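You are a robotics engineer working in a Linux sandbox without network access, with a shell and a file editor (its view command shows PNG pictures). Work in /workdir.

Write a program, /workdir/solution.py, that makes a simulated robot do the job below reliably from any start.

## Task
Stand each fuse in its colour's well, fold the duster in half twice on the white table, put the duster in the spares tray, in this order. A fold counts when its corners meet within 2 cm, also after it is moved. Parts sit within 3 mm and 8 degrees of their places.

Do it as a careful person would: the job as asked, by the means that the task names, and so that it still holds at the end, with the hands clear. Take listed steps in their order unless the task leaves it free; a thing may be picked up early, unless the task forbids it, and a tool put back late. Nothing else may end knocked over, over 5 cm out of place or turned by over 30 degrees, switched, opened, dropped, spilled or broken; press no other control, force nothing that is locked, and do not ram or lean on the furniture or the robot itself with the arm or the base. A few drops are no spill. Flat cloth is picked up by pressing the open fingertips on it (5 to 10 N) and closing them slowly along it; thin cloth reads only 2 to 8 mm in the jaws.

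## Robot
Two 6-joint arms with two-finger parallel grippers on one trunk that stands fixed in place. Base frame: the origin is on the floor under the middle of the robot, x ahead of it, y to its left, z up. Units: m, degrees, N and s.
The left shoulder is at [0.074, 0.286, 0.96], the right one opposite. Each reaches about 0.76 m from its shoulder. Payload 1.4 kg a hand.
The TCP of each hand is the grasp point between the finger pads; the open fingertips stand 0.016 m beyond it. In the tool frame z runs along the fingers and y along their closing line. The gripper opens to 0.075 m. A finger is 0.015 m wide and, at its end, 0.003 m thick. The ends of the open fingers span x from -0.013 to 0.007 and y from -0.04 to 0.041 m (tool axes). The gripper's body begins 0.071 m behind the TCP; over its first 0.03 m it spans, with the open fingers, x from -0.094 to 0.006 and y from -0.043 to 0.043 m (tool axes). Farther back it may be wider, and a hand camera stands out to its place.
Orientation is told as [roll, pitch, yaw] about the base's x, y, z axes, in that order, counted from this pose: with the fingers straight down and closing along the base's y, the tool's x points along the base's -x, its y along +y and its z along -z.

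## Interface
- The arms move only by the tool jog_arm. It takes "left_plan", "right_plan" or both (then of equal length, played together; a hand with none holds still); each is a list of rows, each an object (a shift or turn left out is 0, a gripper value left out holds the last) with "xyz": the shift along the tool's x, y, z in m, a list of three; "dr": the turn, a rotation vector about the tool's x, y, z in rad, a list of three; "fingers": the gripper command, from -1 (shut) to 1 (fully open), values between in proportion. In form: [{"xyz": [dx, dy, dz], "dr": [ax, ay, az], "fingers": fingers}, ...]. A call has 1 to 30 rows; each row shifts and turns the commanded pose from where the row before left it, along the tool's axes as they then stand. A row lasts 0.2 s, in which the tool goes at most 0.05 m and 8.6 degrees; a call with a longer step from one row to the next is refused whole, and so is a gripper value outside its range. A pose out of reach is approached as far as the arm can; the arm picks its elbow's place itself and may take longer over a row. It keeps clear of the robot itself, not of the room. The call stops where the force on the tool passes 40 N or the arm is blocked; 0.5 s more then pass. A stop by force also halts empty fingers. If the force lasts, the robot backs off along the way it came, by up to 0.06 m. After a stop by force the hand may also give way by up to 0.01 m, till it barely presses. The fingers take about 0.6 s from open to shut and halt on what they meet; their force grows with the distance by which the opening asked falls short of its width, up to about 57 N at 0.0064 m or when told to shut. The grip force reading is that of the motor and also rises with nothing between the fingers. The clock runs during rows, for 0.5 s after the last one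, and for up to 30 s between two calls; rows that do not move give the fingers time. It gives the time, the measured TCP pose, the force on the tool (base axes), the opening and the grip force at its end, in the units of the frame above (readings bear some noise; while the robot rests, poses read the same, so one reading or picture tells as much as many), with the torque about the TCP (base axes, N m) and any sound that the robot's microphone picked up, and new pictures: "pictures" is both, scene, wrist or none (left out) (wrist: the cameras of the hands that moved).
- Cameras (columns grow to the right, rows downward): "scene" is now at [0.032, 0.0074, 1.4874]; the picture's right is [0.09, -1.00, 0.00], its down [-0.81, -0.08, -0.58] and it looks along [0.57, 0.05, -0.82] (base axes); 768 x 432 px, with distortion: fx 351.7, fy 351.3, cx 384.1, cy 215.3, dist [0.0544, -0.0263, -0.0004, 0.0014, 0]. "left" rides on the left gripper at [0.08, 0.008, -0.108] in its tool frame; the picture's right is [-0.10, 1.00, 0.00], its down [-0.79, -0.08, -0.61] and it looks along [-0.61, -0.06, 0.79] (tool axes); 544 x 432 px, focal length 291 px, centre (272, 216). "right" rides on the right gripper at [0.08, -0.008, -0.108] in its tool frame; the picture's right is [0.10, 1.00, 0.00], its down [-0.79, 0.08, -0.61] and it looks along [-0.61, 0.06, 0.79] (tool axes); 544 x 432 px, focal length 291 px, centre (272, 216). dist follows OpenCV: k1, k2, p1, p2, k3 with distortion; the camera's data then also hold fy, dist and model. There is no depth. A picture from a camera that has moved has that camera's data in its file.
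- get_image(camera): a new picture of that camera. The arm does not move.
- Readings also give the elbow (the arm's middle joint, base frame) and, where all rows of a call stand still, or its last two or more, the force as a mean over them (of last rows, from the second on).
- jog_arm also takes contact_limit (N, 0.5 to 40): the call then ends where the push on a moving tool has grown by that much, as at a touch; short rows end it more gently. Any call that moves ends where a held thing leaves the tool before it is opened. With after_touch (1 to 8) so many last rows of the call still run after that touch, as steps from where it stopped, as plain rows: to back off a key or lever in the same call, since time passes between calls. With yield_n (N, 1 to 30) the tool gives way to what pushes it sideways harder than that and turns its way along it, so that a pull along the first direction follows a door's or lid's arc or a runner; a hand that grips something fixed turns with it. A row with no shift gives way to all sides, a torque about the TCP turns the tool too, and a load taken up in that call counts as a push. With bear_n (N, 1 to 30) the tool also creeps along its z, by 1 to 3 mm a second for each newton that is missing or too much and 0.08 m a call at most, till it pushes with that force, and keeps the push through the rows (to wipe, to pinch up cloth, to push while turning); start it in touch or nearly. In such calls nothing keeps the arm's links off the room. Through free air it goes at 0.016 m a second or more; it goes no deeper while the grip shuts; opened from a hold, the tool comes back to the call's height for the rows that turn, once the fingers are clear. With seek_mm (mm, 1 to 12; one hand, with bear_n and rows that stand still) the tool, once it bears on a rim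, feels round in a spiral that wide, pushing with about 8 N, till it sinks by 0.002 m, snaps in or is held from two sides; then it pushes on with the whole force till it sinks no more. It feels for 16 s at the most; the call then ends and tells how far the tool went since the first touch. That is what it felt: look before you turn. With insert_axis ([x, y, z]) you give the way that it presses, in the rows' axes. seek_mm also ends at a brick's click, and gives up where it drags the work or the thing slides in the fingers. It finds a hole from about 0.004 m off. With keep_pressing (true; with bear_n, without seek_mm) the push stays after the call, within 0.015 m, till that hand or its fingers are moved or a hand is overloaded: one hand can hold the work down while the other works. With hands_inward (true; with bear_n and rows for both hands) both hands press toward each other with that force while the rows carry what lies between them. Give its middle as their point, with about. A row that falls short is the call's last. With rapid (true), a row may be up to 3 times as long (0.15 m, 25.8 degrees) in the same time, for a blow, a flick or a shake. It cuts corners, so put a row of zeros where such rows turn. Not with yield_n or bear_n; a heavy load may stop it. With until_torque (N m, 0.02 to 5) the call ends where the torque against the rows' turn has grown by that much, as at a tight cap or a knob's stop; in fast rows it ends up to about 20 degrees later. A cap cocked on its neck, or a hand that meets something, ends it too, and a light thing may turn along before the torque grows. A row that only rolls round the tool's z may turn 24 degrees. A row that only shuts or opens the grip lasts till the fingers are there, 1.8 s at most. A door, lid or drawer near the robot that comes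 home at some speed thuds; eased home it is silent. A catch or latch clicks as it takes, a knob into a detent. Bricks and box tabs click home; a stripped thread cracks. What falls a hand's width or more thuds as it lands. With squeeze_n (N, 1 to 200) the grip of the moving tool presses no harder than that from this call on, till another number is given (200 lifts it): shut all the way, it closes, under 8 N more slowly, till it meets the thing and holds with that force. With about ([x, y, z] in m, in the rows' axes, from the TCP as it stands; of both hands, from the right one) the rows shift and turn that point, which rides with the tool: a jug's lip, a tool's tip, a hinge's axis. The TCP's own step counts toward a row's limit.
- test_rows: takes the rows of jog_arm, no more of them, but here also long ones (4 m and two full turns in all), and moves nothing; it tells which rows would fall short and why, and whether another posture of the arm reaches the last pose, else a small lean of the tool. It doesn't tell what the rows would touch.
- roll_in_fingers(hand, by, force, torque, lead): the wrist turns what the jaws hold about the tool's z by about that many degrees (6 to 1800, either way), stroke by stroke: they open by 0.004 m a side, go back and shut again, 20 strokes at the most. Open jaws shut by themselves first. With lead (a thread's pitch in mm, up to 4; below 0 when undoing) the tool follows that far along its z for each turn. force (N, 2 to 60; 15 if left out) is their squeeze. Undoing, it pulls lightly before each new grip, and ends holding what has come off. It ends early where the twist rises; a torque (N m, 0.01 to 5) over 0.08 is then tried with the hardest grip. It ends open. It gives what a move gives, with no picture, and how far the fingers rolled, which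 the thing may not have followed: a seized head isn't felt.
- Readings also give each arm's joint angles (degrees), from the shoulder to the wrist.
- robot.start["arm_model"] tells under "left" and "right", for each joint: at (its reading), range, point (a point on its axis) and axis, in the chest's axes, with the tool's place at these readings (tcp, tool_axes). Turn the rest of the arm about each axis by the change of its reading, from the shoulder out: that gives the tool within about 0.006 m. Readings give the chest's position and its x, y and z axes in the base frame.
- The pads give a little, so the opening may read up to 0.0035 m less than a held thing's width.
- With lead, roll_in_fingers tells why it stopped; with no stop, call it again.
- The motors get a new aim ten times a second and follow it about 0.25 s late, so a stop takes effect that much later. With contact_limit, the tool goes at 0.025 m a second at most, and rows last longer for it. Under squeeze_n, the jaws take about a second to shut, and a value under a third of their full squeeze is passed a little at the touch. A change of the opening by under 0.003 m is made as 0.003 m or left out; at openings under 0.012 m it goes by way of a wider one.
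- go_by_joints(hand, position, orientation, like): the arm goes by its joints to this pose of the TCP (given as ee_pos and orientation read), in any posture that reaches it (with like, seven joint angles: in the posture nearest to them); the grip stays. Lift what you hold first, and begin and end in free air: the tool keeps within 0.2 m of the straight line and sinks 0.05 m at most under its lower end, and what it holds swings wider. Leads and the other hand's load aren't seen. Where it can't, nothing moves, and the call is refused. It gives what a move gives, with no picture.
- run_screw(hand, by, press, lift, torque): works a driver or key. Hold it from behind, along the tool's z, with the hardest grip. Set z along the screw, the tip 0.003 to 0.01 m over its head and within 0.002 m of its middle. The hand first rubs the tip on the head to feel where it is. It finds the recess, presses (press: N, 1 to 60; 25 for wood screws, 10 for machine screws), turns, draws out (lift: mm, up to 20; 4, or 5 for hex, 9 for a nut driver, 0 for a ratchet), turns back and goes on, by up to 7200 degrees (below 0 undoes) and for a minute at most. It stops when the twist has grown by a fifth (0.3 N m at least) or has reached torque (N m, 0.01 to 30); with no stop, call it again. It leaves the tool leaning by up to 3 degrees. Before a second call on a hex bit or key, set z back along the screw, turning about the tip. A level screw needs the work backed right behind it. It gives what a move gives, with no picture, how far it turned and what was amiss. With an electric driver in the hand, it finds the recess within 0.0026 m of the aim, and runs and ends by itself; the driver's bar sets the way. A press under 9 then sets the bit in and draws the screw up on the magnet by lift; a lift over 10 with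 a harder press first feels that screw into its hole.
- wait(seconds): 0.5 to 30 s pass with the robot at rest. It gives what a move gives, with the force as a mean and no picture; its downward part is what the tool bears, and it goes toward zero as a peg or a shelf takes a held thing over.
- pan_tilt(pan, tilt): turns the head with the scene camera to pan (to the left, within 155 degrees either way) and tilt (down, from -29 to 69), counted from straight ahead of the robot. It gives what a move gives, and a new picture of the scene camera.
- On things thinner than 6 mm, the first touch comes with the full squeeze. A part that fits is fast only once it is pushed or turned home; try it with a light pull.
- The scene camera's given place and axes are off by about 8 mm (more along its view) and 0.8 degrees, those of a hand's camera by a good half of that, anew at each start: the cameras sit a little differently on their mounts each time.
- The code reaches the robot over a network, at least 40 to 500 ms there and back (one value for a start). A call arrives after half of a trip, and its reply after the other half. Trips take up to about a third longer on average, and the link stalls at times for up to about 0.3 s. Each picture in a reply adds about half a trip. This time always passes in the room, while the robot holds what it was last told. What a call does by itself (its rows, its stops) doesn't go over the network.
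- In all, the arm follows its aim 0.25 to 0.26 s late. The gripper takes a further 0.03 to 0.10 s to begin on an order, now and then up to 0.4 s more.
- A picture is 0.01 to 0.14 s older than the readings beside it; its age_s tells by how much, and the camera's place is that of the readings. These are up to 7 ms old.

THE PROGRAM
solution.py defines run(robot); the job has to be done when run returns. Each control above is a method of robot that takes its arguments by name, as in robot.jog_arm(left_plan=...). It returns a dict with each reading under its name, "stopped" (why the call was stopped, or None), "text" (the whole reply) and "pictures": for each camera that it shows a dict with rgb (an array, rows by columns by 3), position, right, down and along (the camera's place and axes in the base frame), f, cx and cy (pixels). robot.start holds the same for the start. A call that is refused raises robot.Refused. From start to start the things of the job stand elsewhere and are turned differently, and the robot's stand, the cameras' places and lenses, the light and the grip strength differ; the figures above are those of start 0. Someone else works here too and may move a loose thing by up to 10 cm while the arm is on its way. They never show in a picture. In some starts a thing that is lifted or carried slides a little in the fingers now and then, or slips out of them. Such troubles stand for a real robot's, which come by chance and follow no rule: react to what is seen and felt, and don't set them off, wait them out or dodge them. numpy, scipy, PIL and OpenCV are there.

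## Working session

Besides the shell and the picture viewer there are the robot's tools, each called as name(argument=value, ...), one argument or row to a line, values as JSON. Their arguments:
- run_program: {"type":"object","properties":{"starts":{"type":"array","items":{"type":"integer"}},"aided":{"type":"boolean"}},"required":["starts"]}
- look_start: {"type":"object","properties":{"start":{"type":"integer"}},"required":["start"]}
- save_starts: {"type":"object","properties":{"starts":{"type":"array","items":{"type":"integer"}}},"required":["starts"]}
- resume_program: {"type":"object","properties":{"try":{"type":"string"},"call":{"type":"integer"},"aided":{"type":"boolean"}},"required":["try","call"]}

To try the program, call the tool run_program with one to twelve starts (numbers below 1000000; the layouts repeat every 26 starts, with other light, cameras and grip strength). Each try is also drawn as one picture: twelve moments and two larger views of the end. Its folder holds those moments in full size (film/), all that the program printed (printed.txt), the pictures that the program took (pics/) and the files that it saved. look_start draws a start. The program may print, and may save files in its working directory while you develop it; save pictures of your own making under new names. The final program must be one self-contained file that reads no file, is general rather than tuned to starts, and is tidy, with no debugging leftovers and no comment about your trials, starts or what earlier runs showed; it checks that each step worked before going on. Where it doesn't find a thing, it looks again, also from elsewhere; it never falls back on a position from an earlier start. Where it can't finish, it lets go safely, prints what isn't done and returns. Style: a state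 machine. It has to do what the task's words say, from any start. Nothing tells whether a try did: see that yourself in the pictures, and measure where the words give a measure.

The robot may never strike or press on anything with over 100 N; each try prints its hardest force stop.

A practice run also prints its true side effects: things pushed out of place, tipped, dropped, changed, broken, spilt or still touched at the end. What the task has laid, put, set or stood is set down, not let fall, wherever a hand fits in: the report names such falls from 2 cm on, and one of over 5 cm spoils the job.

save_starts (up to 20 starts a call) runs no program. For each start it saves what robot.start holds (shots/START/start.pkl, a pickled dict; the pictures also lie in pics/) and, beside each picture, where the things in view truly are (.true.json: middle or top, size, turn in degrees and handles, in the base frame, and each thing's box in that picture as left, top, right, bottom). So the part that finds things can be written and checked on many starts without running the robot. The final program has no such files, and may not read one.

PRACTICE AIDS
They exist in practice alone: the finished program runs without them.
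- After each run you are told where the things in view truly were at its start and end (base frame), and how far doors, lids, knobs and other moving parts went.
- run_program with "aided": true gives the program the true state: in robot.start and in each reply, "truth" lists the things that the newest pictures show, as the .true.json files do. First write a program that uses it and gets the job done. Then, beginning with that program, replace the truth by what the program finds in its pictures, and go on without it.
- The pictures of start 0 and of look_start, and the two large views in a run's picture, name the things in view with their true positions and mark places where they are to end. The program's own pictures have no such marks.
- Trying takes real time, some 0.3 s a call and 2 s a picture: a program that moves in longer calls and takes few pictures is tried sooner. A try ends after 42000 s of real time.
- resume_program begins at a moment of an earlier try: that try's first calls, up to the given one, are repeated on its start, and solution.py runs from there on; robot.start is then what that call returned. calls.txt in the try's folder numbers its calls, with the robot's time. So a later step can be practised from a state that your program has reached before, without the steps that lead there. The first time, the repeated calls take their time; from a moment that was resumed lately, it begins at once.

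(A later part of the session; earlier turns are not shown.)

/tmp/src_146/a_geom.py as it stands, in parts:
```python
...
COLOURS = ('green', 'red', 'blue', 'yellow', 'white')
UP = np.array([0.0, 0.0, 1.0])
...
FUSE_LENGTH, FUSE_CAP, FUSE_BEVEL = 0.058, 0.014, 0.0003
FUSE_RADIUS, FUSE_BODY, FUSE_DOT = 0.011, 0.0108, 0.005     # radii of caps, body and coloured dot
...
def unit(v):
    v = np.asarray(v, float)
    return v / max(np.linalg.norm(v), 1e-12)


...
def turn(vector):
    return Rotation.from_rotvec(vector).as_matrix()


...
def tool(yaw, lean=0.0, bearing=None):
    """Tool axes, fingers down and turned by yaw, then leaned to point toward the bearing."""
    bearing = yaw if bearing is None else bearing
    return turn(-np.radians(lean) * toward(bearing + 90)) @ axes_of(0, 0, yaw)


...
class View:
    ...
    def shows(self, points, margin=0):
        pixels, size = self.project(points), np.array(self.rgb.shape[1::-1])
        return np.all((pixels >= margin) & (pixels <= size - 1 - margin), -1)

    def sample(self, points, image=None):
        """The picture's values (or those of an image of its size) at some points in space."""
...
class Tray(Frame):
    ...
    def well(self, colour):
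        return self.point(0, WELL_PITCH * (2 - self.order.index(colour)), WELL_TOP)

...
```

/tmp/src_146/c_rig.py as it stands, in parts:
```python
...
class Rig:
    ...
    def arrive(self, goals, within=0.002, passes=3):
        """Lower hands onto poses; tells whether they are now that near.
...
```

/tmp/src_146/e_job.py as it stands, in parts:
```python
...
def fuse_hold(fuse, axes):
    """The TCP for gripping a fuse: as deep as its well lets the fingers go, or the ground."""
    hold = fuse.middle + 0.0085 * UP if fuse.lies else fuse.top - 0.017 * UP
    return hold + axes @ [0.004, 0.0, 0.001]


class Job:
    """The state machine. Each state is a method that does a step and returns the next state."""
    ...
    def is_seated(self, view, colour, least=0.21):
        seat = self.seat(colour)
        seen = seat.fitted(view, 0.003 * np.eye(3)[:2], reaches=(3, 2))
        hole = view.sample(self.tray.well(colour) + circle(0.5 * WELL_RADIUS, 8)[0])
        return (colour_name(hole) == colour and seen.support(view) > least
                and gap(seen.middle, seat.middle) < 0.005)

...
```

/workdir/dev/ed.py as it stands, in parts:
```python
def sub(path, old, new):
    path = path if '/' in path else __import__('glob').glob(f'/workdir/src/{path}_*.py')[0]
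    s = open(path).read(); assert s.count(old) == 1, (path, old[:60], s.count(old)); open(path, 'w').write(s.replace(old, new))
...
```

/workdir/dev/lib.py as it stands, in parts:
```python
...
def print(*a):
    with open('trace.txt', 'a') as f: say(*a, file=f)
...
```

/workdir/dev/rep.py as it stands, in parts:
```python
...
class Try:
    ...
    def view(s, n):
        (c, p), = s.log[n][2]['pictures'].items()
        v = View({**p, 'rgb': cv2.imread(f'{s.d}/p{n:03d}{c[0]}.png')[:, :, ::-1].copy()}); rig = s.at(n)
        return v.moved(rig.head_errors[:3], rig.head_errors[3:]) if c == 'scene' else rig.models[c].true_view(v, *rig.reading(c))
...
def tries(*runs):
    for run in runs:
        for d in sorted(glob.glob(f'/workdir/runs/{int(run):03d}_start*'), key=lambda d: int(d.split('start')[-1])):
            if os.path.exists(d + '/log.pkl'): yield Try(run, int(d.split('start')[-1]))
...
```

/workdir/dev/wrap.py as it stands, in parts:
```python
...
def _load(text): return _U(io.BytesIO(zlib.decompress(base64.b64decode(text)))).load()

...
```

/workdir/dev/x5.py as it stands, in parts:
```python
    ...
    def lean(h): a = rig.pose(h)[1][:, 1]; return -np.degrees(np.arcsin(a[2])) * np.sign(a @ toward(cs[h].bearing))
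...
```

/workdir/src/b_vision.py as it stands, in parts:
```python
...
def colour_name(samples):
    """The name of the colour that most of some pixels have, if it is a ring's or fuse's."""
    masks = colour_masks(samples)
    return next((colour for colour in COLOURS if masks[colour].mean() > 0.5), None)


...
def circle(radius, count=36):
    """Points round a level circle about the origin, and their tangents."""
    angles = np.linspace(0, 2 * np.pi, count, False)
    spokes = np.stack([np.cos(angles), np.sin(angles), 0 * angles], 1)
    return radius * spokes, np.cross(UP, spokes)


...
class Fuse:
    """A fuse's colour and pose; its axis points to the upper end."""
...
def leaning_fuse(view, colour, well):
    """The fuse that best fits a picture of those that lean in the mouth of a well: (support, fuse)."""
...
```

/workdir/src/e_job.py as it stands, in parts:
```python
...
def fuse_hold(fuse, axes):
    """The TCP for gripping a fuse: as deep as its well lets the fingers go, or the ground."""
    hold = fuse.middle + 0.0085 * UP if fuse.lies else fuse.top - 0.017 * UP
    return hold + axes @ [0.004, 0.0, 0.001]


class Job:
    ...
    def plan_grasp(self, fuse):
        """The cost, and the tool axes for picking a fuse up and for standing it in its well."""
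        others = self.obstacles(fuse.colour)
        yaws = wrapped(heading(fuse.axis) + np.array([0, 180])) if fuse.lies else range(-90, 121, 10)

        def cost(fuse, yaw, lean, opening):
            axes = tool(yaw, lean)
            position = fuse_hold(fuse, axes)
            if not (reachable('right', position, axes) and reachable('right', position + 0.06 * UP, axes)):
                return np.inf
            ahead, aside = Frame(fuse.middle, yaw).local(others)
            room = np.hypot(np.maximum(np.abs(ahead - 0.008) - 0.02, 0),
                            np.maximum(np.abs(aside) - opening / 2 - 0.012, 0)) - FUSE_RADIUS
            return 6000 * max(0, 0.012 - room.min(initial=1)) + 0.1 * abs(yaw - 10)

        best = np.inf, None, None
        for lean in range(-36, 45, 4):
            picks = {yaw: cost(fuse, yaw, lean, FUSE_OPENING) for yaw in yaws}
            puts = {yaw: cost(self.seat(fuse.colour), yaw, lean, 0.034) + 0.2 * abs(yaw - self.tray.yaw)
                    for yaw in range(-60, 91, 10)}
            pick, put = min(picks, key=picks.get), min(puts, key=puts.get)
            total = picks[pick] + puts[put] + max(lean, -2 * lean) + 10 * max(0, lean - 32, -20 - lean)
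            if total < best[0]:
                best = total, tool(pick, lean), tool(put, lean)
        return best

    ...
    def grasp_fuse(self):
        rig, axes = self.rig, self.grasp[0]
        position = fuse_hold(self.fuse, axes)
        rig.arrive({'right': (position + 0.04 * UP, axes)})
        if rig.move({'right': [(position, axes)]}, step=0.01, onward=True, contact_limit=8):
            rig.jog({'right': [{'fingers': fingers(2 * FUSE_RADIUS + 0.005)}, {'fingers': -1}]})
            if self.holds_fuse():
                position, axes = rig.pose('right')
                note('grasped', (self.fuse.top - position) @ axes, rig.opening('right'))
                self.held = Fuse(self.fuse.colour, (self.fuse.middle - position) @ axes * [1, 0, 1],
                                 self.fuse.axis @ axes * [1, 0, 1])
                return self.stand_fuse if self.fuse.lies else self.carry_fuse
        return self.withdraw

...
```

```bash
cd /workdir && cat src/b_vision.py
```

```text
# --------------------------------------------------------------------------- colours and edges

def colour_masks(rgb):
    """For each colour of the rings and fuses, and the duster's orange: where a picture has it."""
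    hsv = cv2.cvtColor(np.float32(rgb).reshape(1, -1, 3), cv2.COLOR_RGB2HSV).reshape(np.shape(rgb))
    hue, saturation, value = hsv[..., 0], hsv[..., 1], hsv[..., 2]
    vivid = (saturation > 0.3) & (value > 45)
    return {'white': (saturation < 0.25) & (value > 105),
            'red': vivid & ((hue < 11) | (hue > 320)),
            'orange': vivid & (hue >= 11) & (hue < 37),
            'yellow': vivid & (hue >= 37) & (hue < 75),
            'green': vivid & (hue >= 90) & (hue < 180),
            'blue': vivid & (saturation > 0.42) & (hue >= 200) & (hue < 260)}


def colour_name(samples):
    """The name of the colour that most of some pixels have, if it is a ring's or fuse's."""
    masks = colour_masks(samples)
    return next((colour for colour in COLOURS if masks[colour].mean() > 0.5), None)


def edge_field(image, soft=0.025):
    """Edges as complex numbers: the length (up to 1) tells how plain, half the angle the normal."""
    logs = cv2.GaussianBlur(np.log(image.astype(np.float32) + 20), (0, 0), 0.7)
    slope = (cv2.Scharr(logs, -1, 1, 0) + 1j * cv2.Scharr(logs, -1, 0, 1)) / 32
    field = (slope ** 2).mean(2)
    return np.dstack([field.real, field.imag]) / (np.abs(field) + soft ** 2)[..., None]


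def edge_support(view, points, tangents):
    """For each point of a model's outline, how well the picture has an edge along it (-1 to 1)."""
    if view.edges is None:
        view.edges = edge_field(view.rgb)
    run = view.project(points + 1e-3 * tangents) - view.project(points)
    angle = 2 * np.arctan2(run[..., 1], run[..., 0])
    seen = view.sample(points, view.edges)
    return -(seen[..., 0] * np.cos(angle) + seen[..., 1] * np.sin(angle)) * view.shows(points)


def fit_outline(view, outline, spread, reaches=(6, 3, 2)):
    """Draw a model's outline (points, tangents and weights) onto the nearest edges in a picture.

    Gives the model's parameters, which start from zero and are held to it by their spread."""
    x, image = np.zeros(len(spread)), view.rgb.astype(np.float32)
    for reach in reaches:
        points, tangents, weights = outline(x)
        pixels = view.project(points)
        normals = (view.project(points + 1e-3 * tangents) - pixels)[:, ::-1] * [1, -1]
        normals /= np.linalg.norm(normals, axis=1, keepdims=True) + 1e-9
        steps = np.arange(-reach - 1, reach + 1.01, 0.25)
        grid = (pixels[:, None] + steps[:, None] * normals[:, None]).astype(np.float32)
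        profiles = cv2.remap(image, grid, None, cv2.INTER_CUBIC, borderMode=cv2.BORDER_REPLICATE)
        slopes = np.linalg.norm(profiles[:, 8:] - profiles[:, :-8], axis=2)
        best = (slopes * (1 - 0.5 * (steps[4:-4] / reach) ** 2)).argmax(1)
        targets = pixels + steps[4:-4][best, None] * normals
        trust = weights * view.shows(points, 3) * np.minimum(slopes.max(1) / 50, 1)

        def misfit(x):
            offsets = ((view.project(outline(x)[0]) - targets) * normals).sum(1)
            return np.concatenate([trust * offsets, x / spread])
        x = robust_fit(misfit, x, spread, scale=reach / 4, rounds=4)
    return x


def robust_fit(misfit, x, spread, scale, rounds):
    """Least squares that heeds large misfits less; the last len(x) misfits are plain priors."""
    for _ in range(rounds):
        now = misfit(x)
        slopes = np.array([misfit(x + step) - now for step in np.diag(spread) * 1e-3]).T * 1e3
        weights = (1 + (now / scale) ** 2) ** -0.5
        weights[-len(x):] = 1
        x = x - spread * np.linalg.lstsq(slopes * weights[:, None], now * weights, rcond=None)[0]
    return x


def circle(radius, count=36):
    """Points round a level circle about the origin, and their tangents."""
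    angles = np.linspace(0, 2 * np.pi, count, False)
    spokes = np.stack([np.cos(angles), np.sin(angles), 0 * angles], 1)
    return radius * spokes, np.cross(UP, spokes)


# -------------------------------------------------------------------------------------- the tray

def find_rings(view, tray=None):
    """The empty wells' rings that are wholly in view: {colour: pixels of the outer edge}.

    A rough place of the tray tells how large they have to look."""
    zoom = 3
    value, chroma = (cv2.resize(image, None, fx=zoom, fy=zoom, interpolation=cv2.INTER_CUBIC)
                     for image in (view.rgb.max(2), np.ptp(view.rgb, axis=2)))
    masks = [value > level for level in (125, 150, 105, 175, 85, 205)]
    found = {}
    for mask in masks + [chroma > level for level in (70, 100, 45)]:
        outlines, tree = cv2.findContours(mask.astype(np.uint8), cv2.RETR_CCOMP, cv2.CHAIN_APPROX_NONE)
        for hole, (_, _, _, parent) in zip(outlines, tree[0] if outlines else ()):
            if parent < 0 or len(hole) < 25:
                continue
            rim = outlines[parent]
            if not 0.12 < cv2.contourArea(hole) / cv2.contourArea(rim) < 0.48:
                continue
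            (middle, size, _), hole_middle = cv2.fitEllipse(rim), cv2.fitEllipse(hole)[0]
            roundness = np.pi * size[0] * size[1] / 4 / cv2.contourArea(rim)
            if (abs(roundness - 1) > 0.008 + 0.8 / size[0]
                    or np.hypot(*np.subtract(middle, hole_middle)) > 0.12 * size[0]):
                continue
            rim = (rim[np.linspace(0, len(rim), 20, False).astype(int), 0] - 1) / zoom
            width = tray and np.ptp(view.on_level(rim, tray.origin[2]), axis=0)[:2]
            if tray and np.abs(width / (2 * RING_RADIUS) - 1).max() > 0.4:
                continue
            band = np.round(rim + 0.22 * (rim.mean(0) - rim)).astype(int)
            colour = colour_name(view.rgb[band[:, 1], band[:, 0]])
            if colour and value[int(middle[1]), int(middle[0])] < 75:
                found.setdefault(colour, rim)
    return found


def tray_from_rings(view, rings):
    """A first placing of the tray from a view of three or more of its rings, or None."""
    rays = {c: view.on_level(rim.mean(0), view.position[2] - 1) - view.position
            for c, rim in rings.items()}
    order = sorted(rays, key=lambda c: -rays[c][1])
    if len(order) < 3:
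        return None
    row = np.array([rays[c] for c in order])
    steps = np.linalg.norm(np.diff(row, axis=0), axis=1)
    places = np.cumsum([0, *np.round(steps / steps.min())])
    step, first = np.polyfit(places, row, 1)
    if places[-1] > 4 or np.abs(first + places[:, None] * step - row).max() > 0.15 * steps.min():
        return None
    middle = (first + step * places[-1] / 2) * WELL_PITCH / np.linalg.norm(step)
    return Tray(view.position + middle, heading(step) + 90, order)


def ring_misfit(view, rings, tray):
    """How far, in pixels, the edges seen lie from the rings of this tray."""
    misfit = [np.zeros(0)]
    for colour, rim in rings.items():
        well = tray.well(colour)
        points = view.on_level(rim, well[2]) - well
        spokes = points - points.mean(0)
        radii = (points * spokes).sum(1) / np.linalg.norm(spokes, axis=1)
        misfit.append((radii - RING_RADIUS) * view.focal[0] / np.linalg.norm(well - view.position))
    return np.concatenate(misfit)


def locate_tray(view, tray):
    """The tray as it lies now, near its last place, from what is seen of its rings; or None."""
    plan = Plan(tray.origin, 0.26, 0.002)
    masks, seen = colour_masks(view.sample(plan.points)), view.shows(plan.points)
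    radii = np.hypot(*np.mgrid[-14:15, -14:15]) * plan.cell
    band = (radii > WELL_RADIUS) & (radii < RING_RADIUS)
    beyond = (radii > RING_RADIUS + 0.001) & (radii < RING_RADIUS + 0.005)
    kernel = np.float32(band / band.sum() - 1.3 * beyond / beyond.sum())
    rings = {c: np.maximum(cv2.filter2D(np.float32(masks[c] & seen), -1, kernel), 0)
             for c in tray.order}
    best, found = 0.8, None
    for change in sorted(range(-30, 31, 2), key=abs):
        turned, score = Tray(tray.origin, tray.yaw + change, tray.order), 0
        for colour, ring in rings.items():
            dx, dy = (turned.well(colour) - tray.origin)[:2] / plan.cell
            score = score + cv2.warpAffine(ring, np.array([[1, 0, -dx], [0, 1, -dy]]), ring.shape)
        if score.max() > best + 0.01:
            best, row_column = score.max(), np.unravel_index(score.argmax(), score.shape)
            found = Tray(plan.point(row_column[::-1]), turned.yaw, tray.order)
    if found is None:
        return None
    spokes, tangents = circle(RING_RADIUS)
    tangents = np.tile(tangents, (len(tray.order), 1))
    plain = np.concatenate([colour_masks(view.sample(found.well(c) + 0.8 * spokes))[c]
                            & ~colour_masks(view.sample(found.well(c) + 1.2 * spokes))[c]
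                            for c in tray.order])

    def placed(x):
        return Tray(found.origin + [x[0], x[1], 0], found.yaw + x[2], tray.order)

    def outline(x):
        return np.concatenate([placed(x).well(c) + spokes for c in tray.order]), tangents, plain
    return placed(fit_outline(view, outline, np.array([0.005, 0.005, 2.0]), (4, 2)))


def fingertip_pixels(rgb, expected):
    """The pixels of the two dark fingertips against a light ground, or None."""
    value, zoom, tips = rgb.max(2).astype(np.float32), 4, []
    for left, top in np.round(expected).astype(int) - 30:
        patch = cv2.resize(value[top:top + 75, left:left + 60], None, fx=zoom, fy=zoom,
                           interpolation=cv2.INTER_CUBIC)
        dark, light = np.percentile(patch, [3, 70])
        labels = ndimage.label(patch < (dark + light) / 2)[0]
        if light < 1.5 * dark or not labels[-1].any():
            return None
        rows, columns = np.nonzero(labels == np.bincount(labels[-1][labels[-1] > 0]).argmax())
        end = columns[rows < rows.min() + 2 * zoom]
        if rows.min() == 0 or np.ptp(end) > 12 * zoom:
            return None
        tips.append([left + (end.mean() - 1.5) / zoom, top + (rows.min() - 2) / zoom])
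    return np.array(tips)


# ------------------------------------------------------------------------------------- the fuses

class Fuse:
    """A fuse's colour and pose; its axis points to the upper end."""

    def __init__(self, colour, middle, axis=UP, hidden_below=0.0):
        self.colour, self.middle, self.axis = colour, np.asarray(middle, float), unit(axis)
        self.hidden_below, self.lies = hidden_below, abs(self.axis[2]) < 0.1
        self.top = self.middle + FUSE_LENGTH / 2 * self.axis
        self.foot = self.middle - FUSE_LENGTH / 2 * self.axis

    def spokes(self, view, angles):
        """Unit vectors across the axis, counted from the side that faces the camera."""
        sight = view.position - self.middle
        facing = unit(sight - self.axis * (sight @ self.axis))
        return np.outer(np.cos(angles), facing) + np.outer(np.sin(angles), np.cross(self.axis, facing))

    def outline(self, view):
        """Points, tangents and weights of the edges that the camera should see."""
        sight = view.position - self.middle
        across = np.linalg.norm(np.cross(sight, self.axis))
        limb = np.arccos(min(FUSE_RADIUS / max(across, 1e-6), 1))
        end, rim = FUSE_LENGTH / 2, FUSE_LENGTH / 2 - FUSE_CAP
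        front, whole = np.linspace(-limb, limb, 13)[1:-1], np.linspace(0, 2 * np.pi, 20, False)
        face = min(abs(unit(sight) @ self.axis) * 2, 1)
        flank = min(across / np.linalg.norm(sight) * 2.5, 1)
        near = np.sign(sight @ self.axis)
        parts = []
        for along, radius, angles, weight in (
                (near * (end - FUSE_BEVEL), FUSE_RADIUS - FUSE_BEVEL, whole, face),
                (near * end, FUSE_DOT, whole[::2], face), (near * rim, FUSE_RADIUS, front, flank),
                (-near * rim, FUSE_BODY, front, flank),
                (-near * (end - FUSE_BEVEL), FUSE_RADIUS - FUSE_BEVEL, front, 0.5 * flank)):
            spokes = self.spokes(view, angles)
            parts.append((self.middle + along * self.axis + radius * spokes,
                          np.cross(self.axis, spokes), np.full(len(angles), weight)))
        line = self.middle + np.outer(np.linspace(-0.9 * end, 0.9 * end, 12), self.axis)
        for spoke in self.spokes(view, [-limb, limb]):
            parts.append((line + FUSE_BODY * spoke, np.tile(self.axis, (12, 1)), np.full(12, flank)))
        points, tangents, weights = (np.concatenate(part) for part in zip(*parts))
        return points, tangents, weights * (points[:, 2] > self.hidden_below)

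    def edge_fit(self, view):
        """How well the picture bears this fuse's edges out (0 to 1)."""
        points, tangents, weights = self.outline(view)
        return edge_support(view, points, tangents) @ weights / weights.sum()

    def support(self, view):
        """How well the picture bears this fuse out (0 to 1), in its edges and its colour."""
        along = np.linspace(-0.7, 0.7, 5)[:, None, None] * (FUSE_LENGTH / 2 - FUSE_CAP) * self.axis
        body = self.middle + along + FUSE_RADIUS * self.spokes(view, [-0.5, 0, 0.5])
        share = colour_masks(view.sample(body[body[..., 2] > self.hidden_below]))[self.colour].mean()
        sight = unit(view.position - self.middle)
        if abs(sight @ self.axis) > 0.7:
            dot = self.top + circle(0.5 * FUSE_DOT, 6)[0]
            share = max(share, colour_masks(view.sample(dot))[self.colour].mean() - 0.2)
        return self.edge_fit(view) * min(1, share / 0.6)

    def fitted(self, view, shifts, turns=(), reaches=(6, 3, 2)):
        """This fuse, fitted to a picture; it may shift and turn by about the vectors given."""
        def placed(x):
            return Fuse(self.colour, self.middle + x[:len(shifts)] @ np.array(shifts),
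                        turn(x[len(shifts):] @ np.reshape(turns, (-1, 3))) @ self.axis,
                        self.hidden_below)
        return placed(fit_outline(view, lambda x: placed(x).outline(view),
                                  np.ones(len(shifts) + len(turns)), reaches))


def peaks(score, least):
    """The rows and columns of a score's peaks, the highest first."""
    cells = np.argwhere((score == ndimage.maximum_filter(score, 15)) & (score > least))
    return sorted(cells, key=lambda cell: -score[tuple(cell)])


def standing_fuses(view, middle, half):
    """The upright fuses whose tops lie round about middle, the plainest first: (support, fuse)."""
    plan = Plan(middle, half, 0.001)
    field = edge_field(view.sample(plan.points)) * view.shows(plan.points)[..., None]
    reach = np.arange(-14, 15)
    offsets = reach[None] + 1j * reach[:, None]
    score = 0
    for radius, weight in ((FUSE_RADIUS, 0.65), (FUSE_DOT, 0.35)):
        band = np.exp(-0.5 * (np.abs(offsets) - radius / plan.cell) ** 2 / 0.7 ** 2)
        kernel = weight * band / band.sum() * np.exp(2j * np.angle(offsets))
        score = score + sum(cv2.filter2D(field[..., k], -1, part.astype(np.float32))
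                            for k, part in enumerate((kernel.real, kernel.imag)))
    found = []
    for row, column in peaks(score, 0.28)[:25]:
        top = plan.point([column, row])
        colour = colour_name(view.sample(top + circle(0.5 * FUSE_DOT, 8)[0]))
        cap = np.median(view.sample(top + circle(0.72 * FUSE_RADIUS, 12)[0]), 0)
        if colour and np.ptp(cap) < 0.3 * cap.max() and cap.max() > 70:
            fuse = Fuse(colour, top - FUSE_LENGTH / 2 * UP)
            fuse = fuse.fitted(view, 0.002 * np.eye(3)[:2], reaches=(2,))
            found.append((min(fuse.support(view), 1.3 * score[row, column]), fuse))
    return sorted(found, key=lambda f: -f[0])


def lying_fuses(view, middle, half):
    """The fuses whose axes lie level round about middle, the plainest first: (support, fuse)."""
    plan = Plan(middle, half, 0.0015)
    field = edge_field(view.sample(plan.points)) * view.shows(plan.points)[..., None]
    patch, bearings, scores = Plan(np.zeros(3), 0.033, plan.cell), range(0, 180, 6), []
    for bearing in bearings:
        ahead, aside = Frame(np.zeros(3), bearing).local(patch.points)
        flanks = [np.exp(-0.5 * ((aside - side * 1.07 * FUSE_RADIUS) / plan.cell) ** 2)
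                  * (np.abs(ahead) < FUSE_LENGTH / 2) for side in (-1, 1)]
        along = np.float32(-field @ toward(2 * bearing)[:2])
        scores.append(np.minimum(*[cv2.filter2D(along, -1, band / band.sum()) for band in flanks]))
    found, best = [], np.argmax(scores, 0)
    for row, column in peaks(np.max(scores, 0), 0.2)[:20]:
        centre, axis = plan.point([column, row]), toward(bearings[best[row, column]])
        colour = colour_name(view.sample(centre + circle(0.4 * FUSE_RADIUS, 8)[0]))
        if colour:
            fuse = max((Fuse(colour, centre + 0.002 * slide * axis, axis) for slide in range(-6, 7)),
                       key=lambda fuse: fuse.support(view))
            fuse = fuse.fitted(view, 0.002 * np.eye(3)[:2], [0.05 * UP], (3, 2))
            patch = fuse.middle + 0.009 * UP + circle(0.004, 8)[0]
            body, *caps = [view.sample(patch + along * fuse.axis).mean(0)
                           for along in (0, -0.022, 0.022)]
            if all(np.ptp(cap) < 0.3 * cap.max() and (colour != 'white' or cap.sum() < 0.92 * body.sum())
                   for cap in caps):
                found.append((0.8 * fuse.support(view), fuse))
    return sorted(found, key=lambda f: -f[0])


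def leaning_fuse(view, colour, well):
    """The fuse that best fits a picture of those that lean in the mouth of a well: (support, fuse)."""
    def wedged(tilt, outward):
        axes = turn(tilt * np.cross(UP, outward))
        inside = 2 * (WELL_RADIUS - FUSE_RADIUS * np.cos(tilt)) / np.sin(tilt)
        from_rim = axes @ ((FUSE_LENGTH / 2 - inside) * UP - FUSE_RADIUS * outward)
        return Fuse(colour, well + WELL_RADIUS * outward + from_rim, axes @ UP, well[2])

    fuse = max((wedged(tilt, outward) for tilt in np.arange(0.22, 0.7, 0.07) for outward in circle(1)[0]),
               key=lambda fuse: fuse.support(view))
    fuse = fuse.fitted(view, 0.002 * np.eye(3)[:2], 0.04 * np.eye(3)[:2], (3, 2))
    return fuse.support(view), fuse


def held_fuse(view, expected, axes):
    """The fuse in the fingers of a tool with these axes; it may have slid or swung in them."""
    def guesses(slides, swings):
        return sorted((Fuse(expected.colour, expected.middle + slide * expected.axis + aside * axes[:, 0],
                            turn(swing * axes[:, 1]) @ expected.axis)
                       for slide in slides for swing in swings for aside in np.arange(-8, 9) * 0.001),
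                      key=lambda fuse: -fuse.edge_fit(view))

    def fitted(fuse, slide, swing):
        return fuse.fitted(view, (axes * [0.002, 0.001, slide]).T, (axes * [0.005, swing, 0]).T[:2], (3, 2))

    firm = fitted(guesses([0], [0])[0], 0.0003, 0.006)
    if firm.edge_fit(view) > 0.6:
        return firm
    slid = [fitted(fuse, 0.001, 0.02)
            for fuse in guesses(np.arange(-0.027, 0.007, 0.003), np.arange(-0.24, 0.25, 0.08))[:4]]
    return max([firm] + slid, key=lambda fuse: fuse.edge_fit(view) + 0.1 * (fuse is firm))
```

```bash
cd /workdir && cat src/c_rig.py | sed -n 95,283p; cat dev/f68.py; cat dev/build.py
```

```text
        return position + axes @ FINGERTIPS

    def opening(self, hand):
        return self.reply[hand + '_grip_width']

    def picture(self, camera):
        """A new picture, with the camera's place as the robot tells it."""
        reply = self.robot.get_image(camera=camera)
        self.reply = {**self.reply, **reply}
        return View(reply['pictures'][camera])

    def look(self, camera):
        view = self.picture(camera)
        if camera == 'scene':
            return view.moved(self.head_errors[:3], self.head_errors[3:])
        return self.models[camera].true_view(view, *self.reading(camera))

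    def jog(self, plans, **options):
        """Play rows; tells whether all of them ran."""
        for first in range(0, len(next(iter(plans.values()))), 30):
            rows = {hand + '_plan': plan[first:first + 30] for hand, plan in plans.items()}
            self.reply = self.robot.jog_arm(**rows, **options)
            cut = bool(self.reply['stopped']) or 'out of reach' in self.reply['text']
            if cut or 'bear_n' in options:
                self.aim.update({hand: (self.reading(hand), np.zeros(6)) for hand in plans})
            if cut:
                return False
        return True

    def rows(self, hand, poses):
        """The rows that lead a hand through poses (as read), from the first of them on."""
        angles = np.radians([posture(hand, *pose)[0] for pose in poses])
        aim, slack = self.aim[hand]
        slack = np.clip(slack + np.radians(posture(hand, *aim)[0]) - angles[0], -self.PLAY, self.PLAY)
        rows, sent = [], None
        for pose, change in zip(poses, np.diff(angles, axis=0, prepend=angles[:1])):
            slack = np.clip(slack + np.clip(8 * change, -self.PLAY, self.PLAY), -self.PLAY, self.PLAY)
            command = jointed(hand, *pose, slack)
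            if sent:
                rows.append({'xyz': ((command[0] - sent[0]) @ sent[1]).tolist(),
                             'dr': (turn_between(sent[1], command[1]) @ sent[1]).tolist()})
            sent = command
        self.aim[hand] = poses[-1], slack
        return rows

    def move(self, routes, step=0.034, opening=None, onward=False, **options):
        """Lead hands through poses, leg by leg together; tells whether they got through.

        A move starts from where a hand is, which takes out what it missed by; or, onward, from
        where it was last sent, which keeps the pull or push that it has. The jaws take on an
        opening at the start, or one for each leg."""
        paths = {hand: [self.aim[hand][0] if onward else self.reading(hand)] for hand in routes}
        first_rows = [0]
        for leg in zip(*routes.values()):
            ways = {}
            for hand, pose in zip(routes, leg):
                start, goal = paths[hand][-1], self.models[hand].reading_for(*pose)
                ways[hand] = start, goal[0] - start[0], turn_between(start[1], goal[1])
            count = 1 + int(max(max(np.linalg.norm(shift) / step, np.linalg.norm(rotation) / 0.11)
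                                for _, shift, rotation in ways.values()))
            first_rows.append(first_rows[-1] + count)
            for hand, (start, shift, rotation) in ways.items():
                paths[hand] += [(start[0] + share * shift, turn(share * rotation) @ start[1])
                                for share in np.arange(1, count + 1) / count]
        plans = {hand: self.rows(hand, path) for hand, path in paths.items()}
        if opening is not None:
            for plan in plans.values():
                for row, width in zip(first_rows, np.atleast_1d(opening)):
                    plan[row]['fingers'] = fingers(width)
        return self.jog(plans, **options)

    def shift(self, hand, by, **options):
        position, axes = self.pose(hand)
        return self.move({hand: [(position + by, axes)]}, **options)

    def arrive(self, goals, within=0.002, passes=3):
        """Lower hands onto poses; tells whether they are now that near.

        Every joint comes from the side that it would go on from, so that a hand stays true
        further down. A hand that misses comes again, with the miss taken off."""
        for again in range(passes):
            routes = {}
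            for hand, goal in goals.items():
                if again:
                    self.aim[hand] = self.reading(hand), self.aim[hand][1]
                shifts, turns, _ = self.models[hand].levers(*goal)
                rates = np.linalg.solve(np.hstack([shifts, turns]).T, [*-UP, 0, 0, 0])
                routes[hand] = [jointed(hand, *goal, np.where(rates < -0.1, 2, -2) * self.PLAY), goal]
            if not self.move(routes, step=0.006):
                return False
            misses = {hand: self.pose(hand)[0] - goal[0] for hand, goal in goals.items()}
            note('   arrive', {hand: 1e3 * miss for hand, miss in misses.items()},
                 [np.degrees(turn_between(self.pose(h)[1], goals[h][1])).round(1) for h in goals])
            goals = {hand: goal for hand, goal in goals.items()
                     if np.linalg.norm(misses[hand] * [1, 1, 0.4]) > within
                     or np.linalg.norm(turn_between(self.pose(hand)[1], goal[1])) > 0.02}
            if not goals:
                return True
        return False

    def route(self, hand, position, axes, level):
        """Poses that lead up to a level, across, and down to a pose, all within reach."""
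        start, first = self.pose(hand)
        rotation = turn_between(first, axes)
        count = 1 + int(max(gap(start, position) / 0.06, np.linalg.norm(rotation) / 0.3))
        way = []
        for share in np.linspace(0, 1, count + 1):
            point = start + share * (position - start)
            way.append(within_reach(hand, at_level(point, max(point[2], level)),
                                    turn(share * rotation) @ first))
        if start[2] > level - 0.01:
            way.pop(0)
        if position[2] >= level:
            way.pop()
        return way + [(position, axes)]

    def travel(self, goals, level, **options):
        """Take hands to poses through free air, no lower on the way than a level."""
        routes = {hand: self.route(hand, *goal, level) for hand, goal in goals.items()}
        legs = max(len(route) for route in routes.values())
        return self.move({hand: route + route[-1:] * (legs - len(route))
                          for hand, route in routes.items()}, **options)

    def press(self, spots, force):
        """Press fingertips on spots (point, axes); gives how much higher they rest, or None."""
        above = {hand: tips_at(point + 0.016 * UP, axes) for hand, (point, axes) in spots.items()}
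        self.move({hand: [pose] for hand, pose in above.items()}, step=0.02)
        self.arrive(above, passes=2)
        if any(np.linalg.norm((self.pose(hand)[0] - above[hand][0]) * [1, 1, 0.5]) > 0.01
               for hand in spots):
            return None
        rises = dict.fromkeys(spots, 0.0)
        for _ in range(3):
            self.move({hand: [pressing(hand, point + rises[hand] * UP, axes, force)]
                       for hand, (point, axes) in spots.items()}, step=0.006, onward=True)
            before, rises = rises, {hand: self.fingertips(hand)[2] - spots[hand][0][2] for hand in spots}
            note('   pressed', {h: (np.round(1e3 * (self.fingertips(h) - spots[h][0]), 1),
                                    self.reply[h + '_wrist_force'][2]) for h in spots})
            if all(abs(rises[hand] - before[hand]) < 0.003 for hand in spots):
                break
        return rises

    def grip(self, hands, opening, **options):
        self.jog({hand: [{'fingers': fingers(opening)}] for hand in hands}, **options)


def jointed(hand, position, axes, changes):
    """A pose after small changes (rad) of the joints."""
    _, joints, points = posture(hand, position, axes)
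    return position + changes @ np.cross(joints, position - points), turn(changes @ joints) @ axes


def pressing(hand, point, axes, force):
    """The pose to ask for, so that the soft joints press the fingertips straight down on a point."""
    position, _ = tips_at(point, axes)
    _, joints, points = posture(hand, position, axes)
    torques = np.cross(joints, point - points) @ (-force * UP)
    return jointed(hand, position, axes, torques / JOINT_STIFFNESS)


def fingers(opening):
    return float(np.clip(2 * opening / FULL_OPENING - 1, -1, 1))


def within_reach(hand, position, axes):
    """This pose, or else the nearest one within reach that is leaned outward or lies higher."""
    side = np.cross(unit(flat(position - ARM_BASE[hand])), UP)
    options = sorted(itertools.product(range(0, 61, 4), (0, 0.02, 0.04, 0.06, 0.08)),
                     key=lambda option: option[0] + 300 * option[1])
    for lean, rise in options:
        pose = position + rise * UP, turn(np.radians(lean) * side) @ axes
        if reachable(hand, *pose, elbow=30):
            return pose
    return position, axes


def viewpoint(hand, target, axes, distance, lowest, slant=17):
    """A pose, near these axes, whose camera sees a target at a slant (degrees) to the fingers."""
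    sight = CAMERA_IN_TOOL + distance * toward(90 + slant)[[0, 2, 1]]
    side = np.cross(unit(flat(target - ARM_BASE[hand])), UP)
    for lean in sorted(range(-12, 70, 3), key=abs):
        leaned = turn(np.radians(lean) * side) @ axes
        position = target - leaned @ sight
        position[2] = max(position[2], lowest)
        if reachable(hand, position, leaned):
            return position, leaned
    return None


exec(open('/workdir/dev/fin.py').read())
T=Try(147,1711); J=T.job('aim_fuse',-1)
t=time.time()
for f in sorted(glob.glob('/workdir/runs/146_start1711/pics/*.png')):
    n=int(os.path.basename(f)[:3])
    if not (93<=n<=316) or ('right' in f and not 217<=n<=272): continue
    if 'scene' in f:
        j=json.load(open(f[:-4]+'.json'))
    v,_=final_view(T,146,n); 
    if 'scene' in f: J.tray=locate_tray(v,J.tray) or J.tray
    out=[]
    for c in ('green','blue','white'):
        s,fu=leaning_fuse(v,c,J.tray.well(c)); seat=J.seat(c); seen=seat.fitted(v,0.003*np.eye(3)[:2],reaches=(3,2))
        dot=colour_name(v.sample(seen.top+circle(0.4*FUSE_DOT,8)[0])); cap=np.median(v.sample(seen.top+circle(0.72*FUSE_RADIUS,12)[0]),0)
        out.append(f"{c[0]} lean {s:.2f} {np.degrees(np.arccos(fu.axis[2])):2.0f}@{heading(fu.axis):4.0f} seat {seen.support(v):.2f} {int(J.is_seated(v,c))} {str(dot)[0]} {np.ptp(cap)/max(cap.max(),1):.2f}")
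    print(n,f[-9],*out,sep=' | ')
print(time.time()-t)
"""build.py [final] | [resume=RUN:CALL] [start=state] [stop=state] [extra=file]"""
import sys,glob,re,ast,pickle
opt=dict((a.split('=',1)+[''])[:2] for a in sys.argv[1:])
parts=[open(f).read() for f in sorted(glob.glob('/workdir/src/[a-y]_*.py'))]
src=''.join(parts)
if 'final' in opt:
    src+=open('/workdir/src/z_main.py').read()
    drop=set()
    for n in ast.walk(ast.parse(src)):
        if isinstance(n,ast.Expr) and isinstance(n.value,ast.Call) and getattr(n.value.func,'id','')=='note': drop|=set(range(n.lineno,n.end_lineno+1))
    src=''.join(l for i,l in enumerate(src.splitlines(True),1) if i not in drop)
else:
    if 'extra' in opt: src+=''.join('\n'+open('/workdir/dev/'+f+'.py').read() for f in opt['extra'].split(','))
    blobs={}
    for item in filter(None,opt.get('resume','').split(',')):
        r,c=item.split(':'); d=(glob.glob(f'/workdir/runs/{r}') or glob.glob(f'/workdir/runs/{r}*'))[0]
        rows=[l.split() for l in open(d+'/states.txt')]
        row=[x for x in rows if (x[0]==c or x[1]==c)][-1 if c.isdigit() else 0]; call=int(row[0])
        L=pickle.load(open(d+'/log.pkl','rb')); call=max([k for k in L if k<=call and 'clock' in L[k][2]] or [call]); key=L[call][2]['clock'] if call in L else float(row[3])
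        blobs[key]=(call,row[2]); print('resume',d[9:],'call',call,row[1])
    src+=open('/workdir/dev/wrap.py').read()+f"\nRESUME={blobs!r}\nSTART_STATE={opt.get('start')!r}\nSTOP_STATE={opt.get('stop')!r}\nVARIANT={opt.get('v')!r}\n"
compile(src,'solution.py','exec'); open('/workdir/solution.py','w').write(src); print(len(src.splitlines()),'lines')
```

```bash
cd /workdir && sed -n 1,60p src/a_geom.py; sed -n 55,80p runs/146_start1711/calls.txt | cut -c1-150; cat dev/fin.py
```

```text
"""Stand the fuses in their wells, fold the duster twice and lay it in the spares tray.

The job is a state machine (class Job, at the end). Both arms and all three cameras are first
calibrated against the coloured rings of the wells, so that everything afterwards is measured
and commanded in one frame, which is the base frame as far as it can be told.
"""
import collections
import copy
import itertools

import cv2
import numpy as np
from scipy import ndimage
from scipy.spatial.transform import Rotation

HANDS = ('left', 'right')
SIDE = {'left': 1, 'right': -1}
COLOURS = ('green', 'red', 'blue', 'yellow', 'white')
UP = np.array([0.0, 0.0, 1.0])

# The robot (m).
ARM_BASE = {'left': np.array([0.06, 0.3, 0.96]), 'right': np.array([0.06, -0.3, 0.96])}
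SHOULDER_OFFSET, UPPER_ARM, FOREARM, WRIST_LINK = 0.02, 0.264, 0.2523, 0.0735
ELBOW_STRAIGHT = 13.76                        # the elbow's reading when the arm is straight
WRIST_IN_TOOL = np.array([-0.044, 0.0, -0.167])
CAMERA_IN_TOOL = np.array([0.08, 0.0, -0.108])
FINGERTIPS = np.array([0.002, 0.0, 0.016])
OPEN_APEXES = np.array([[0.0046, -0.0398, 0.0158], [0.0046, 0.0398, 0.0158]])  # as the camera sees
FULL_OPENING = 0.075
JOINT_STIFFNESS = np.array([80.0, 80, 80, 40, 10, 10])      # N m per rad
STAND_FRONT, STAND_TOP = 0.165, 0.92          # the plate that carries the arms

# The things (m).
FUSE_LENGTH, FUSE_CAP, FUSE_BEVEL = 0.058, 0.014, 0.0003
FUSE_RADIUS, FUSE_BODY, FUSE_DOT = 0.011, 0.0108, 0.005     # radii of caps, body and coloured dot
RING_RADIUS, WELL_RADIUS, WELL_PITCH = 0.0211, 0.012, 0.051
WELL_TOP, WELL_FLOOR = 0.0222, 0.004          # over the table
TRAY_FRONT, TRAY_BACK, TRAY_HALF_WIDTH, TRAY_HEIGHT = -0.033, 0.287, 0.128, 0.03  # from the wells
TRAY_BAY = 0.158                              # from the wells to the middle of the duster's bay
TABLE_FRONT, TABLE_BACK, TABLE_RIGHT, TABLE_LEFT = -0.137, 0.46, -0.23, 0.83     # from the middle well
DUSTER_SIDE, LAYER, PRESSED_LAYER = 0.37, 0.002, 0.00075


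class Trouble(Exception):
    """A step that cannot be finished."""


# ---------------------------------------------------------------------------------- geometry

def unit(v):
    v = np.asarray(v, float)
    return v / max(np.linalg.norm(v), 1e-12)


def flat(v):
    return np.asarray(v, float) * [1, 1, 0]


def gap(a, b):
    """The level distance between two points."""
55 92.2 s jog_arm
56 95.0 s jog_arm
57 95.1 s get_image
58 97.8 s jog_arm
59 99.5 s jog_arm
60 101.3 s jog_arm
61 102.9 s jog_arm
62 104.1 s jog_arm
63 105.5 s jog_arm
64 105.6 s get_image
65 107.3 s jog_arm
66 108.9 s jog_arm
67 110.7 s jog_arm
68 112.5 s jog_arm
69 114.1 s jog_arm
70 115.3 s jog_arm
71 116.9 s jog_arm
72 117.9 s jog_arm
73 119.2 s jog_arm
74 121.7 s jog_arm
75 121.7 s get_image
76 124.0 s jog_arm
77 124.1 s get_image
78 127.3 s jog_arm
79 127.4 s get_image
80 130.2 s jog_arm
exec(open('/workdir/dev/rep.py').read())
import json
def final_view(T, run, n):
    """A picture of a final run, under the calibration of the dev try T; gives view and tool pose."""
    f=glob.glob(f'/workdir/runs/{run}_start{T.start}/pics/{n:03d}_*.png')[0]; cam=f[:-4].split('_')[-1]
    j=json.load(open(f[:-4]+'.json')); j.setdefault('f',j.get('fx')); v=View({**j,'rgb':cv2.imread(f)[:,:,::-1].copy()})
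    if cam=='scene': return v.moved(T.rig.head_errors[:3],T.rig.head_errors[3:]),None
    k=next(k for k in T.log if cam in (T.log[k][2].get('pictures') or {})); p=T.log[k][2]['pictures'][cam]; pos,ax=T.at(k).reading(cam)
    A=lambda p: np.array([p['right'],p['down'],p['along']]).T
    R=Rotation.from_matrix(A(j)@A(p).T@ax).as_matrix(); P=np.array(j['position'])-R@((np.array(p['position'])-pos)@ax)
    m=T.rig.models[cam]; return m.true_view(v,P,R), m.true_pose(P,R)
def draw(v,fuses,centre,z=4,h=60):
    c=v.project(centre).astype(int); im=cv2.getRectSubPix(v.rgb,(2*h+1,2*h+1),(float(c[0]),float(c[1]))); im=cv2.resize(im,None,fx=z,fy=z,interpolation=cv2.INTER_CUBIC)
    for f,col in fuses:
        pts,_,w=f.outline(v)
        for p in (v.project(pts[w>0])-c+h+0.5)*z-0.5: cv2.circle(im,tuple(int(round(x)) for x in p),1,col,-1)
    return im
```

```bash
cd /workdir && cat dev/rep.py; cat dev/ed.py; grep -n "class Tray" -A42 src/a_geom.py; ls runs | cut -c1-3 | uniq -c | tail -40 | tr '\n' ' '; nproc
```

```text
"""Offline access to a try: T = Try(run, start); T.view(n), T.corners(n), T.tips(hand, n), T.job(state)"""
import glob, re, pickle, sys, os
src = ''.join(open(f).read() for f in sorted(glob.glob('/workdir/src/[a-y]_*.py'))) + open('/workdir/dev/wrap.py').read()
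exec(src, globals())
def note(*a): pass
class Try:
    def __init__(s, run, start):
        s.d = f'/workdir/runs/{int(run):03d}_start{start}'; s.start = start; s.run = run
        s.log = pickle.load(open(s.d + '/log.pkl', 'rb')); s.trace = open(s.d + '/trace.txt').read(); s.lines = s.trace.split('\n')
        s.states = [l.split() for l in open(s.d + '/states.txt')]
        s.rig = Rig.__new__(Rig); s.rig.__dict__.update(_load(s.states[-1][2])[2])
    def job(s, name, k=0):
        j = Job.__new__(Job); j.__dict__.update(_load([r for r in s.states if r[1] == name][k][2])[1]); j.rig = s.rig; return j
    def at(s, n):
        r = {}
        for k in range(max(1, n - 6), n + 1): r.update(s.log.get(k, (0, 0, {}))[2])
        s.rig.reply = r; return s.rig
    def view(s, n):
        (c, p), = s.log[n][2]['pictures'].items()
        v = View({**p, 'rgb': cv2.imread(f'{s.d}/p{n:03d}{c[0]}.png')[:, :, ::-1].copy()}); rig = s.at(n)
        return v.moved(rig.head_errors[:3], rig.head_errors[3:]) if c == 'scene' else rig.models[c].true_view(v, *rig.reading(c))
    def corners(s, n):
        for k in range(n, 0, -1):
            for t in s.log.get(k, (0, 0, {}))[2].get('truth') or []:
                if t['name'] == 'duster': return np.array(t['own_corners'])
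    def pics(s, pattern, cam='', nth=0):
        """Pictures before and after the line."""
        i = [i for i, l in enumerate(s.lines) if re.search(pattern, l)][nth]
        P = [(j, int(m[1])) for j, l in enumerate(s.lines) for m in [re.match(r'\s*#(\d+) pic ' + cam, l)] if m]
        return [n for j, n in P if j < i], [n for j, n in P if j > i]
def tries(*runs):
    for run in runs:
        for d in sorted(glob.glob(f'/workdir/runs/{int(run):03d}_start*'), key=lambda d: int(d.split('start')[-1])):
            if os.path.exists(d + '/log.pkl'): yield Try(run, int(d.split('start')[-1]))
mm = lambda v: np.round(1e3 * np.asarray(v, float)).astype(int)
def mosaic(ims, cols, scale=1, path='/tmp/a.png'):
    h, w = max(i.shape[0] for i in ims), max(i.shape[1] for i in ims); out = np.zeros((h * -(-len(ims) // cols), w * cols, 3), np.uint8)
    for k, im in enumerate(ims): out[k // cols * h:k // cols * h + im.shape[0], k % cols * w:k % cols * w + im.shape[1]] = im
    cv2.imwrite(path, cv2.resize(out[:, :, ::-1], None, fx=scale, fy=scale, interpolation=cv2.INTER_AREA if scale < 1 else cv2.INTER_CUBIC))
def sub(path, old, new):
    path = path if '/' in path else __import__('glob').glob(f'/workdir/src/{path}_*.py')[0]
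    s = open(path).read(); assert s.count(old) == 1, (path, old[:60], s.count(old)); open(path, 'w').write(s.replace(old, new))
def cut(path, start, end, new):
    """replace from the start text up to (not including) the end text (None: end of file)"""
    path = path if '/' in path else __import__('glob').glob(f'/workdir/src/{path}_*.py')[0]
    s = open(path).read(); assert s.count(start) == 1, (start, s.count(start)); i = s.index(start); j = len(s) if end is None else s.index(end, i + 1)
    open(path, 'w').write(s[:i] + new + s[j:])
245:class Tray(Frame):
246-    """The spares tray, placed by its middle well; heights count from the table."""
247-
248-    def __init__(self, origin, yaw, order):
249-        super().__init__(origin, yaw)
250-        self.order, self.table = list(order), self.origin[2] - WELL_TOP
251-
252-    def point(self, depth, left, height=0.0):
253-        return super().point(depth, left, height - WELL_TOP)
254-
255-    def well(self, colour):
256-        return self.point(0, WELL_PITCH * (2 - self.order.index(colour)), WELL_TOP)
257-
258-    def over_table(self, point, margin=0.0):
259-        depth, left = self.local(point)
260-        return min(depth - TABLE_FRONT, TABLE_BACK - depth, left - TABLE_RIGHT, TABLE_LEFT - left) > margin
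261-
262-    def ground(self, point):
263-        """The height that a thing rests at there: on the block with the wells, or on the table."""
264-        return WELL_TOP if self.clearance(point) < 0 and self.local(point)[0] < -TRAY_FRONT else 0
265-
266-    def clearance(self, points):
267-        """How far points lie outside the tray's outline (below zero: inside)."""
268-        depth, left = self.local(points)
269-        return np.maximum(np.maximum(TRAY_FRONT - depth, depth - TRAY_BACK),
270-                          np.abs(left) - TRAY_HALF_WIDTH)
271-
272-
      1 103       1 104       1 105       1 106       1 107       1 108       1 109       1 110       1 111       1 112       1 113       1 114       1 115      12 116      12 117      12 118      12 119      12 120      12 121      12 122      12 128       1 129       1 130      12 131      12 132      12 133      12 134      12 135      12 136      12 137      12 138      12 139       8 140       8 141      12 142      12 143       1 144       1 145      12 146       1 147 2
```

```bash
cd /workdir; diff -rq src /tmp/src_146; for r in $(ls runs | cut -c1-3 | uniq | tail -70); do n=$(grep -l "insert_fuse" runs/${r}_*/trace.txt 2>/dev/null | wc -l); m=$(grep -l "search_fuses" runs/${r}_*/trace.txt 2>/dev/null | wc -l); [ $n -gt 0 ] && echo -n "$r:$n/$m "; done; echo; sed -n 1,45p runs/147_start1711/trace.txt | cut -c1-170
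```

```text
Files src/b_vision.py and /tmp/src_146/b_vision.py differ
081:12/1 083:12/1 099:12/0 116:12/0 120:12/2 128:12/1 147:1/0 
#0 t=0 find_tray
  #3 pic scene
#3 t=5 calibrate
  #4 pic scene
  #6 pic right
  #8 pic right
  #10 pic right
  #12 pic right
  #14 pic right
  #16 pic right
  #18 pic right
  #21 pic left
  #23 pic left
  #25 pic left
  #27 pic left
  #29 pic left
calibrated 1.437 (5, 3, 3, 2, 5, 5, 5, 5, 5, 5) [0.343 -0.3531 0.7699] 1.895
#30 t=50 survey_fuses
  #31 pic scene
  fuses 
survey set() {red: [0.2798 -0.1302 0.7767], white: [0.2364 -0.4088 0.7767], green: [0.2589 -0.3151 0.7767], blue: [0.3402 -0.5214 0.7767], yellow: [0.2261 -0.1575 0.7767]
#31 t=50 choose_fuse
#31 t=50 approach_fuse
  #33 pic right
  fuses 
fuse blue [0.3454 -0.5243 0.7767] moved 0.005944
#33 t=54 grasp_fuse
   arrive {right: [-4.036 3.0188 -7.2854]} ([-0.6 -0.7 -0.2])
   arrive {right: [2.0956 -1.2285 1.761]} ([0.2 0 0.1])
   arrive {right: [0.0517 -0.1025 0.3077]} ([0.1 -0.1 -0.1])
grasped [-0.0056 -0.0025 -0.02] 0.0212
#38 t=64 carry_fuse
#39 t=68 aim_fuse
  #40 pic right
in hand 0.6001 [-0.0013 0 0.0001] [0.1545 -0.077 0.0008]
tray moved 0.003463
#40 t=68 insert_fuse
   arrive {right: [-0.4155 0.9005 0.7146]} ([-0.2 -0.2 -0.1])
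   arrive {right: [-0.8656 0.8185 -2.132]} ([-0.2 0 -0.2])
   arrive {right: [-0.4001 -0.114 -0.0775]} ([0.5 -0 0.4])
  lowered [0.2442 0.4838 -1.6526] (-0.2, -0.5, 2)
#45 t=76 withdraw
#47 t=78 survey_fuses
  #49 pic scene
  fuses 
```

```bash
cd /workdir && cat > /tmp/e1.py <<'EOF'
from ed import *
sub('b', """        self.foot = self.middle - FUSE_LENGTH / 2 * self.axis

""", """        self.foot = self.middle - FUSE_LENGTH / 2 * self.axis
        self.lean = np.eye(3) if self.lies else turn(np.arccos(self.axis[2]) * unit(np.cross(UP, axis)))

""")
sub('b', """    def fitted(self, view, shifts, turns=(), reaches=(6, 3, 2)):""",
"""    def shows_cap(self, view):
        \"\"\"Whether the picture is as grey as metal where this fuse's top should be.\"\"\"
        cap = np.median(view.sample(self.top + circle(0.72 * FUSE_RADIUS, 12)[0] @ self.lean.T), 0)
        return np.ptp(cap) < 0.3 * cap.max() and cap.max() > 70

    def fitted(self, view, shifts, turns=(), reaches=(6, 3, 2)):""")
sub('b', """        colour = colour_name(view.sample(top + circle(0.5 * FUSE_DOT, 8)[0]))
        cap = np.median(view.sample(top + circle(0.72 * FUSE_RADIUS, 12)[0]), 0)
        if colour and np.ptp(cap) < 0.3 * cap.max() and cap.max() > 70:
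            fuse = Fuse(colour, top - FUSE_LENGTH / 2 * UP)
""", """        colour = colour_name(view.sample(top + circle(0.5 * FUSE_DOT, 8)[0]))
        fuse = Fuse(colour, top - FUSE_LENGTH / 2 * UP)
        if colour and fuse.shows_cap(view):
""")
sub('e', "fuse.top - 0.017 * UP\n", "fuse.top - 0.017 * fuse.axis\n")
sub('e', """            axes = tool(yaw, lean)
            position = fuse_hold(fuse, axes)""", """            axes = fuse.lean @ tool(yaw, lean)
            position = fuse_hold(fuse, axes)""")
sub('e', "best = total, tool(pick, lean), tool(put, lean)", "best = total, fuse.lean @ tool(pick, lean), tool(put, lean)")
sub('e', "rig.arrive({'right': (position + 0.04 * UP, axes)})", "rig.arrive({'right': (position + 0.04 * self.fuse.lean @ UP, axes)})")
EOF
PYTHONPATH=dev python /tmp/e1.py
cat > dev/f69.py <<'EOF'
exec(open('/workdir/dev/rep.py').read())
out=[]
for T in tries(*sys.argv[2:]):
    rows=[r for r in T.states if r[1] in('survey_fuses','approach_fuse','search_fuses','choose_fuse','grasp_fuse')]
    last=max([int(r[0]) for r in T.states if r[1]=='choose_fuse'] or [0])
    for n in sorted(T.log):
        pics=T.log[n][2].get('pictures')
        if not pics or n<=int(rows[0][0]) or n>last or len(pics)!=1: continue
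        st=[r for r in T.states if int(r[0])<n][-1]; nx=[r for r in T.states if int(r[0])>=n][0]
        if st[1] not in('survey_fuses','approach_fuse','search_fuses'): continue
        J=Job.__new__(Job); J.__dict__.update(_load(nx[2])[1]); J.rig=T.rig
        try: v=T.view(n)
        except Exception: continue
        cam=list(pics)[0]
        for c in COLOURS:
            seat=J.seat(c)
            if not v.shows(seat.top): continue
            seen=seat.fitted(v,0.003*np.eye(3)[:2],reaches=(3,2)); cap=np.median(v.sample(seen.top+circle(0.72*FUSE_RADIUS,12)[0]),0)
            s=t=k=0
            if cam!='scene':
                s,fu=leaning_fuse(v,c,J.tray.well(c)); t=np.degrees(np.arccos(fu.axis[2])); k=fu.shows_cap(v)
            out.append((T.run,T.start,n,cam,c,c in J.seated,J.is_seated(v,c),np.ptp(cap)/max(cap.max(),1),cap.max(),s,t,k))
pickle.dump(out,open(sys.argv[1],'wb')); print(len(out))
EOF
(timeout 500 python dev/f69.py /tmp/o1.pkl 116 128 & timeout 500 python dev/f69.py /tmp/o2.pkl 120 99; wait)
```

```text
1192
1214
```

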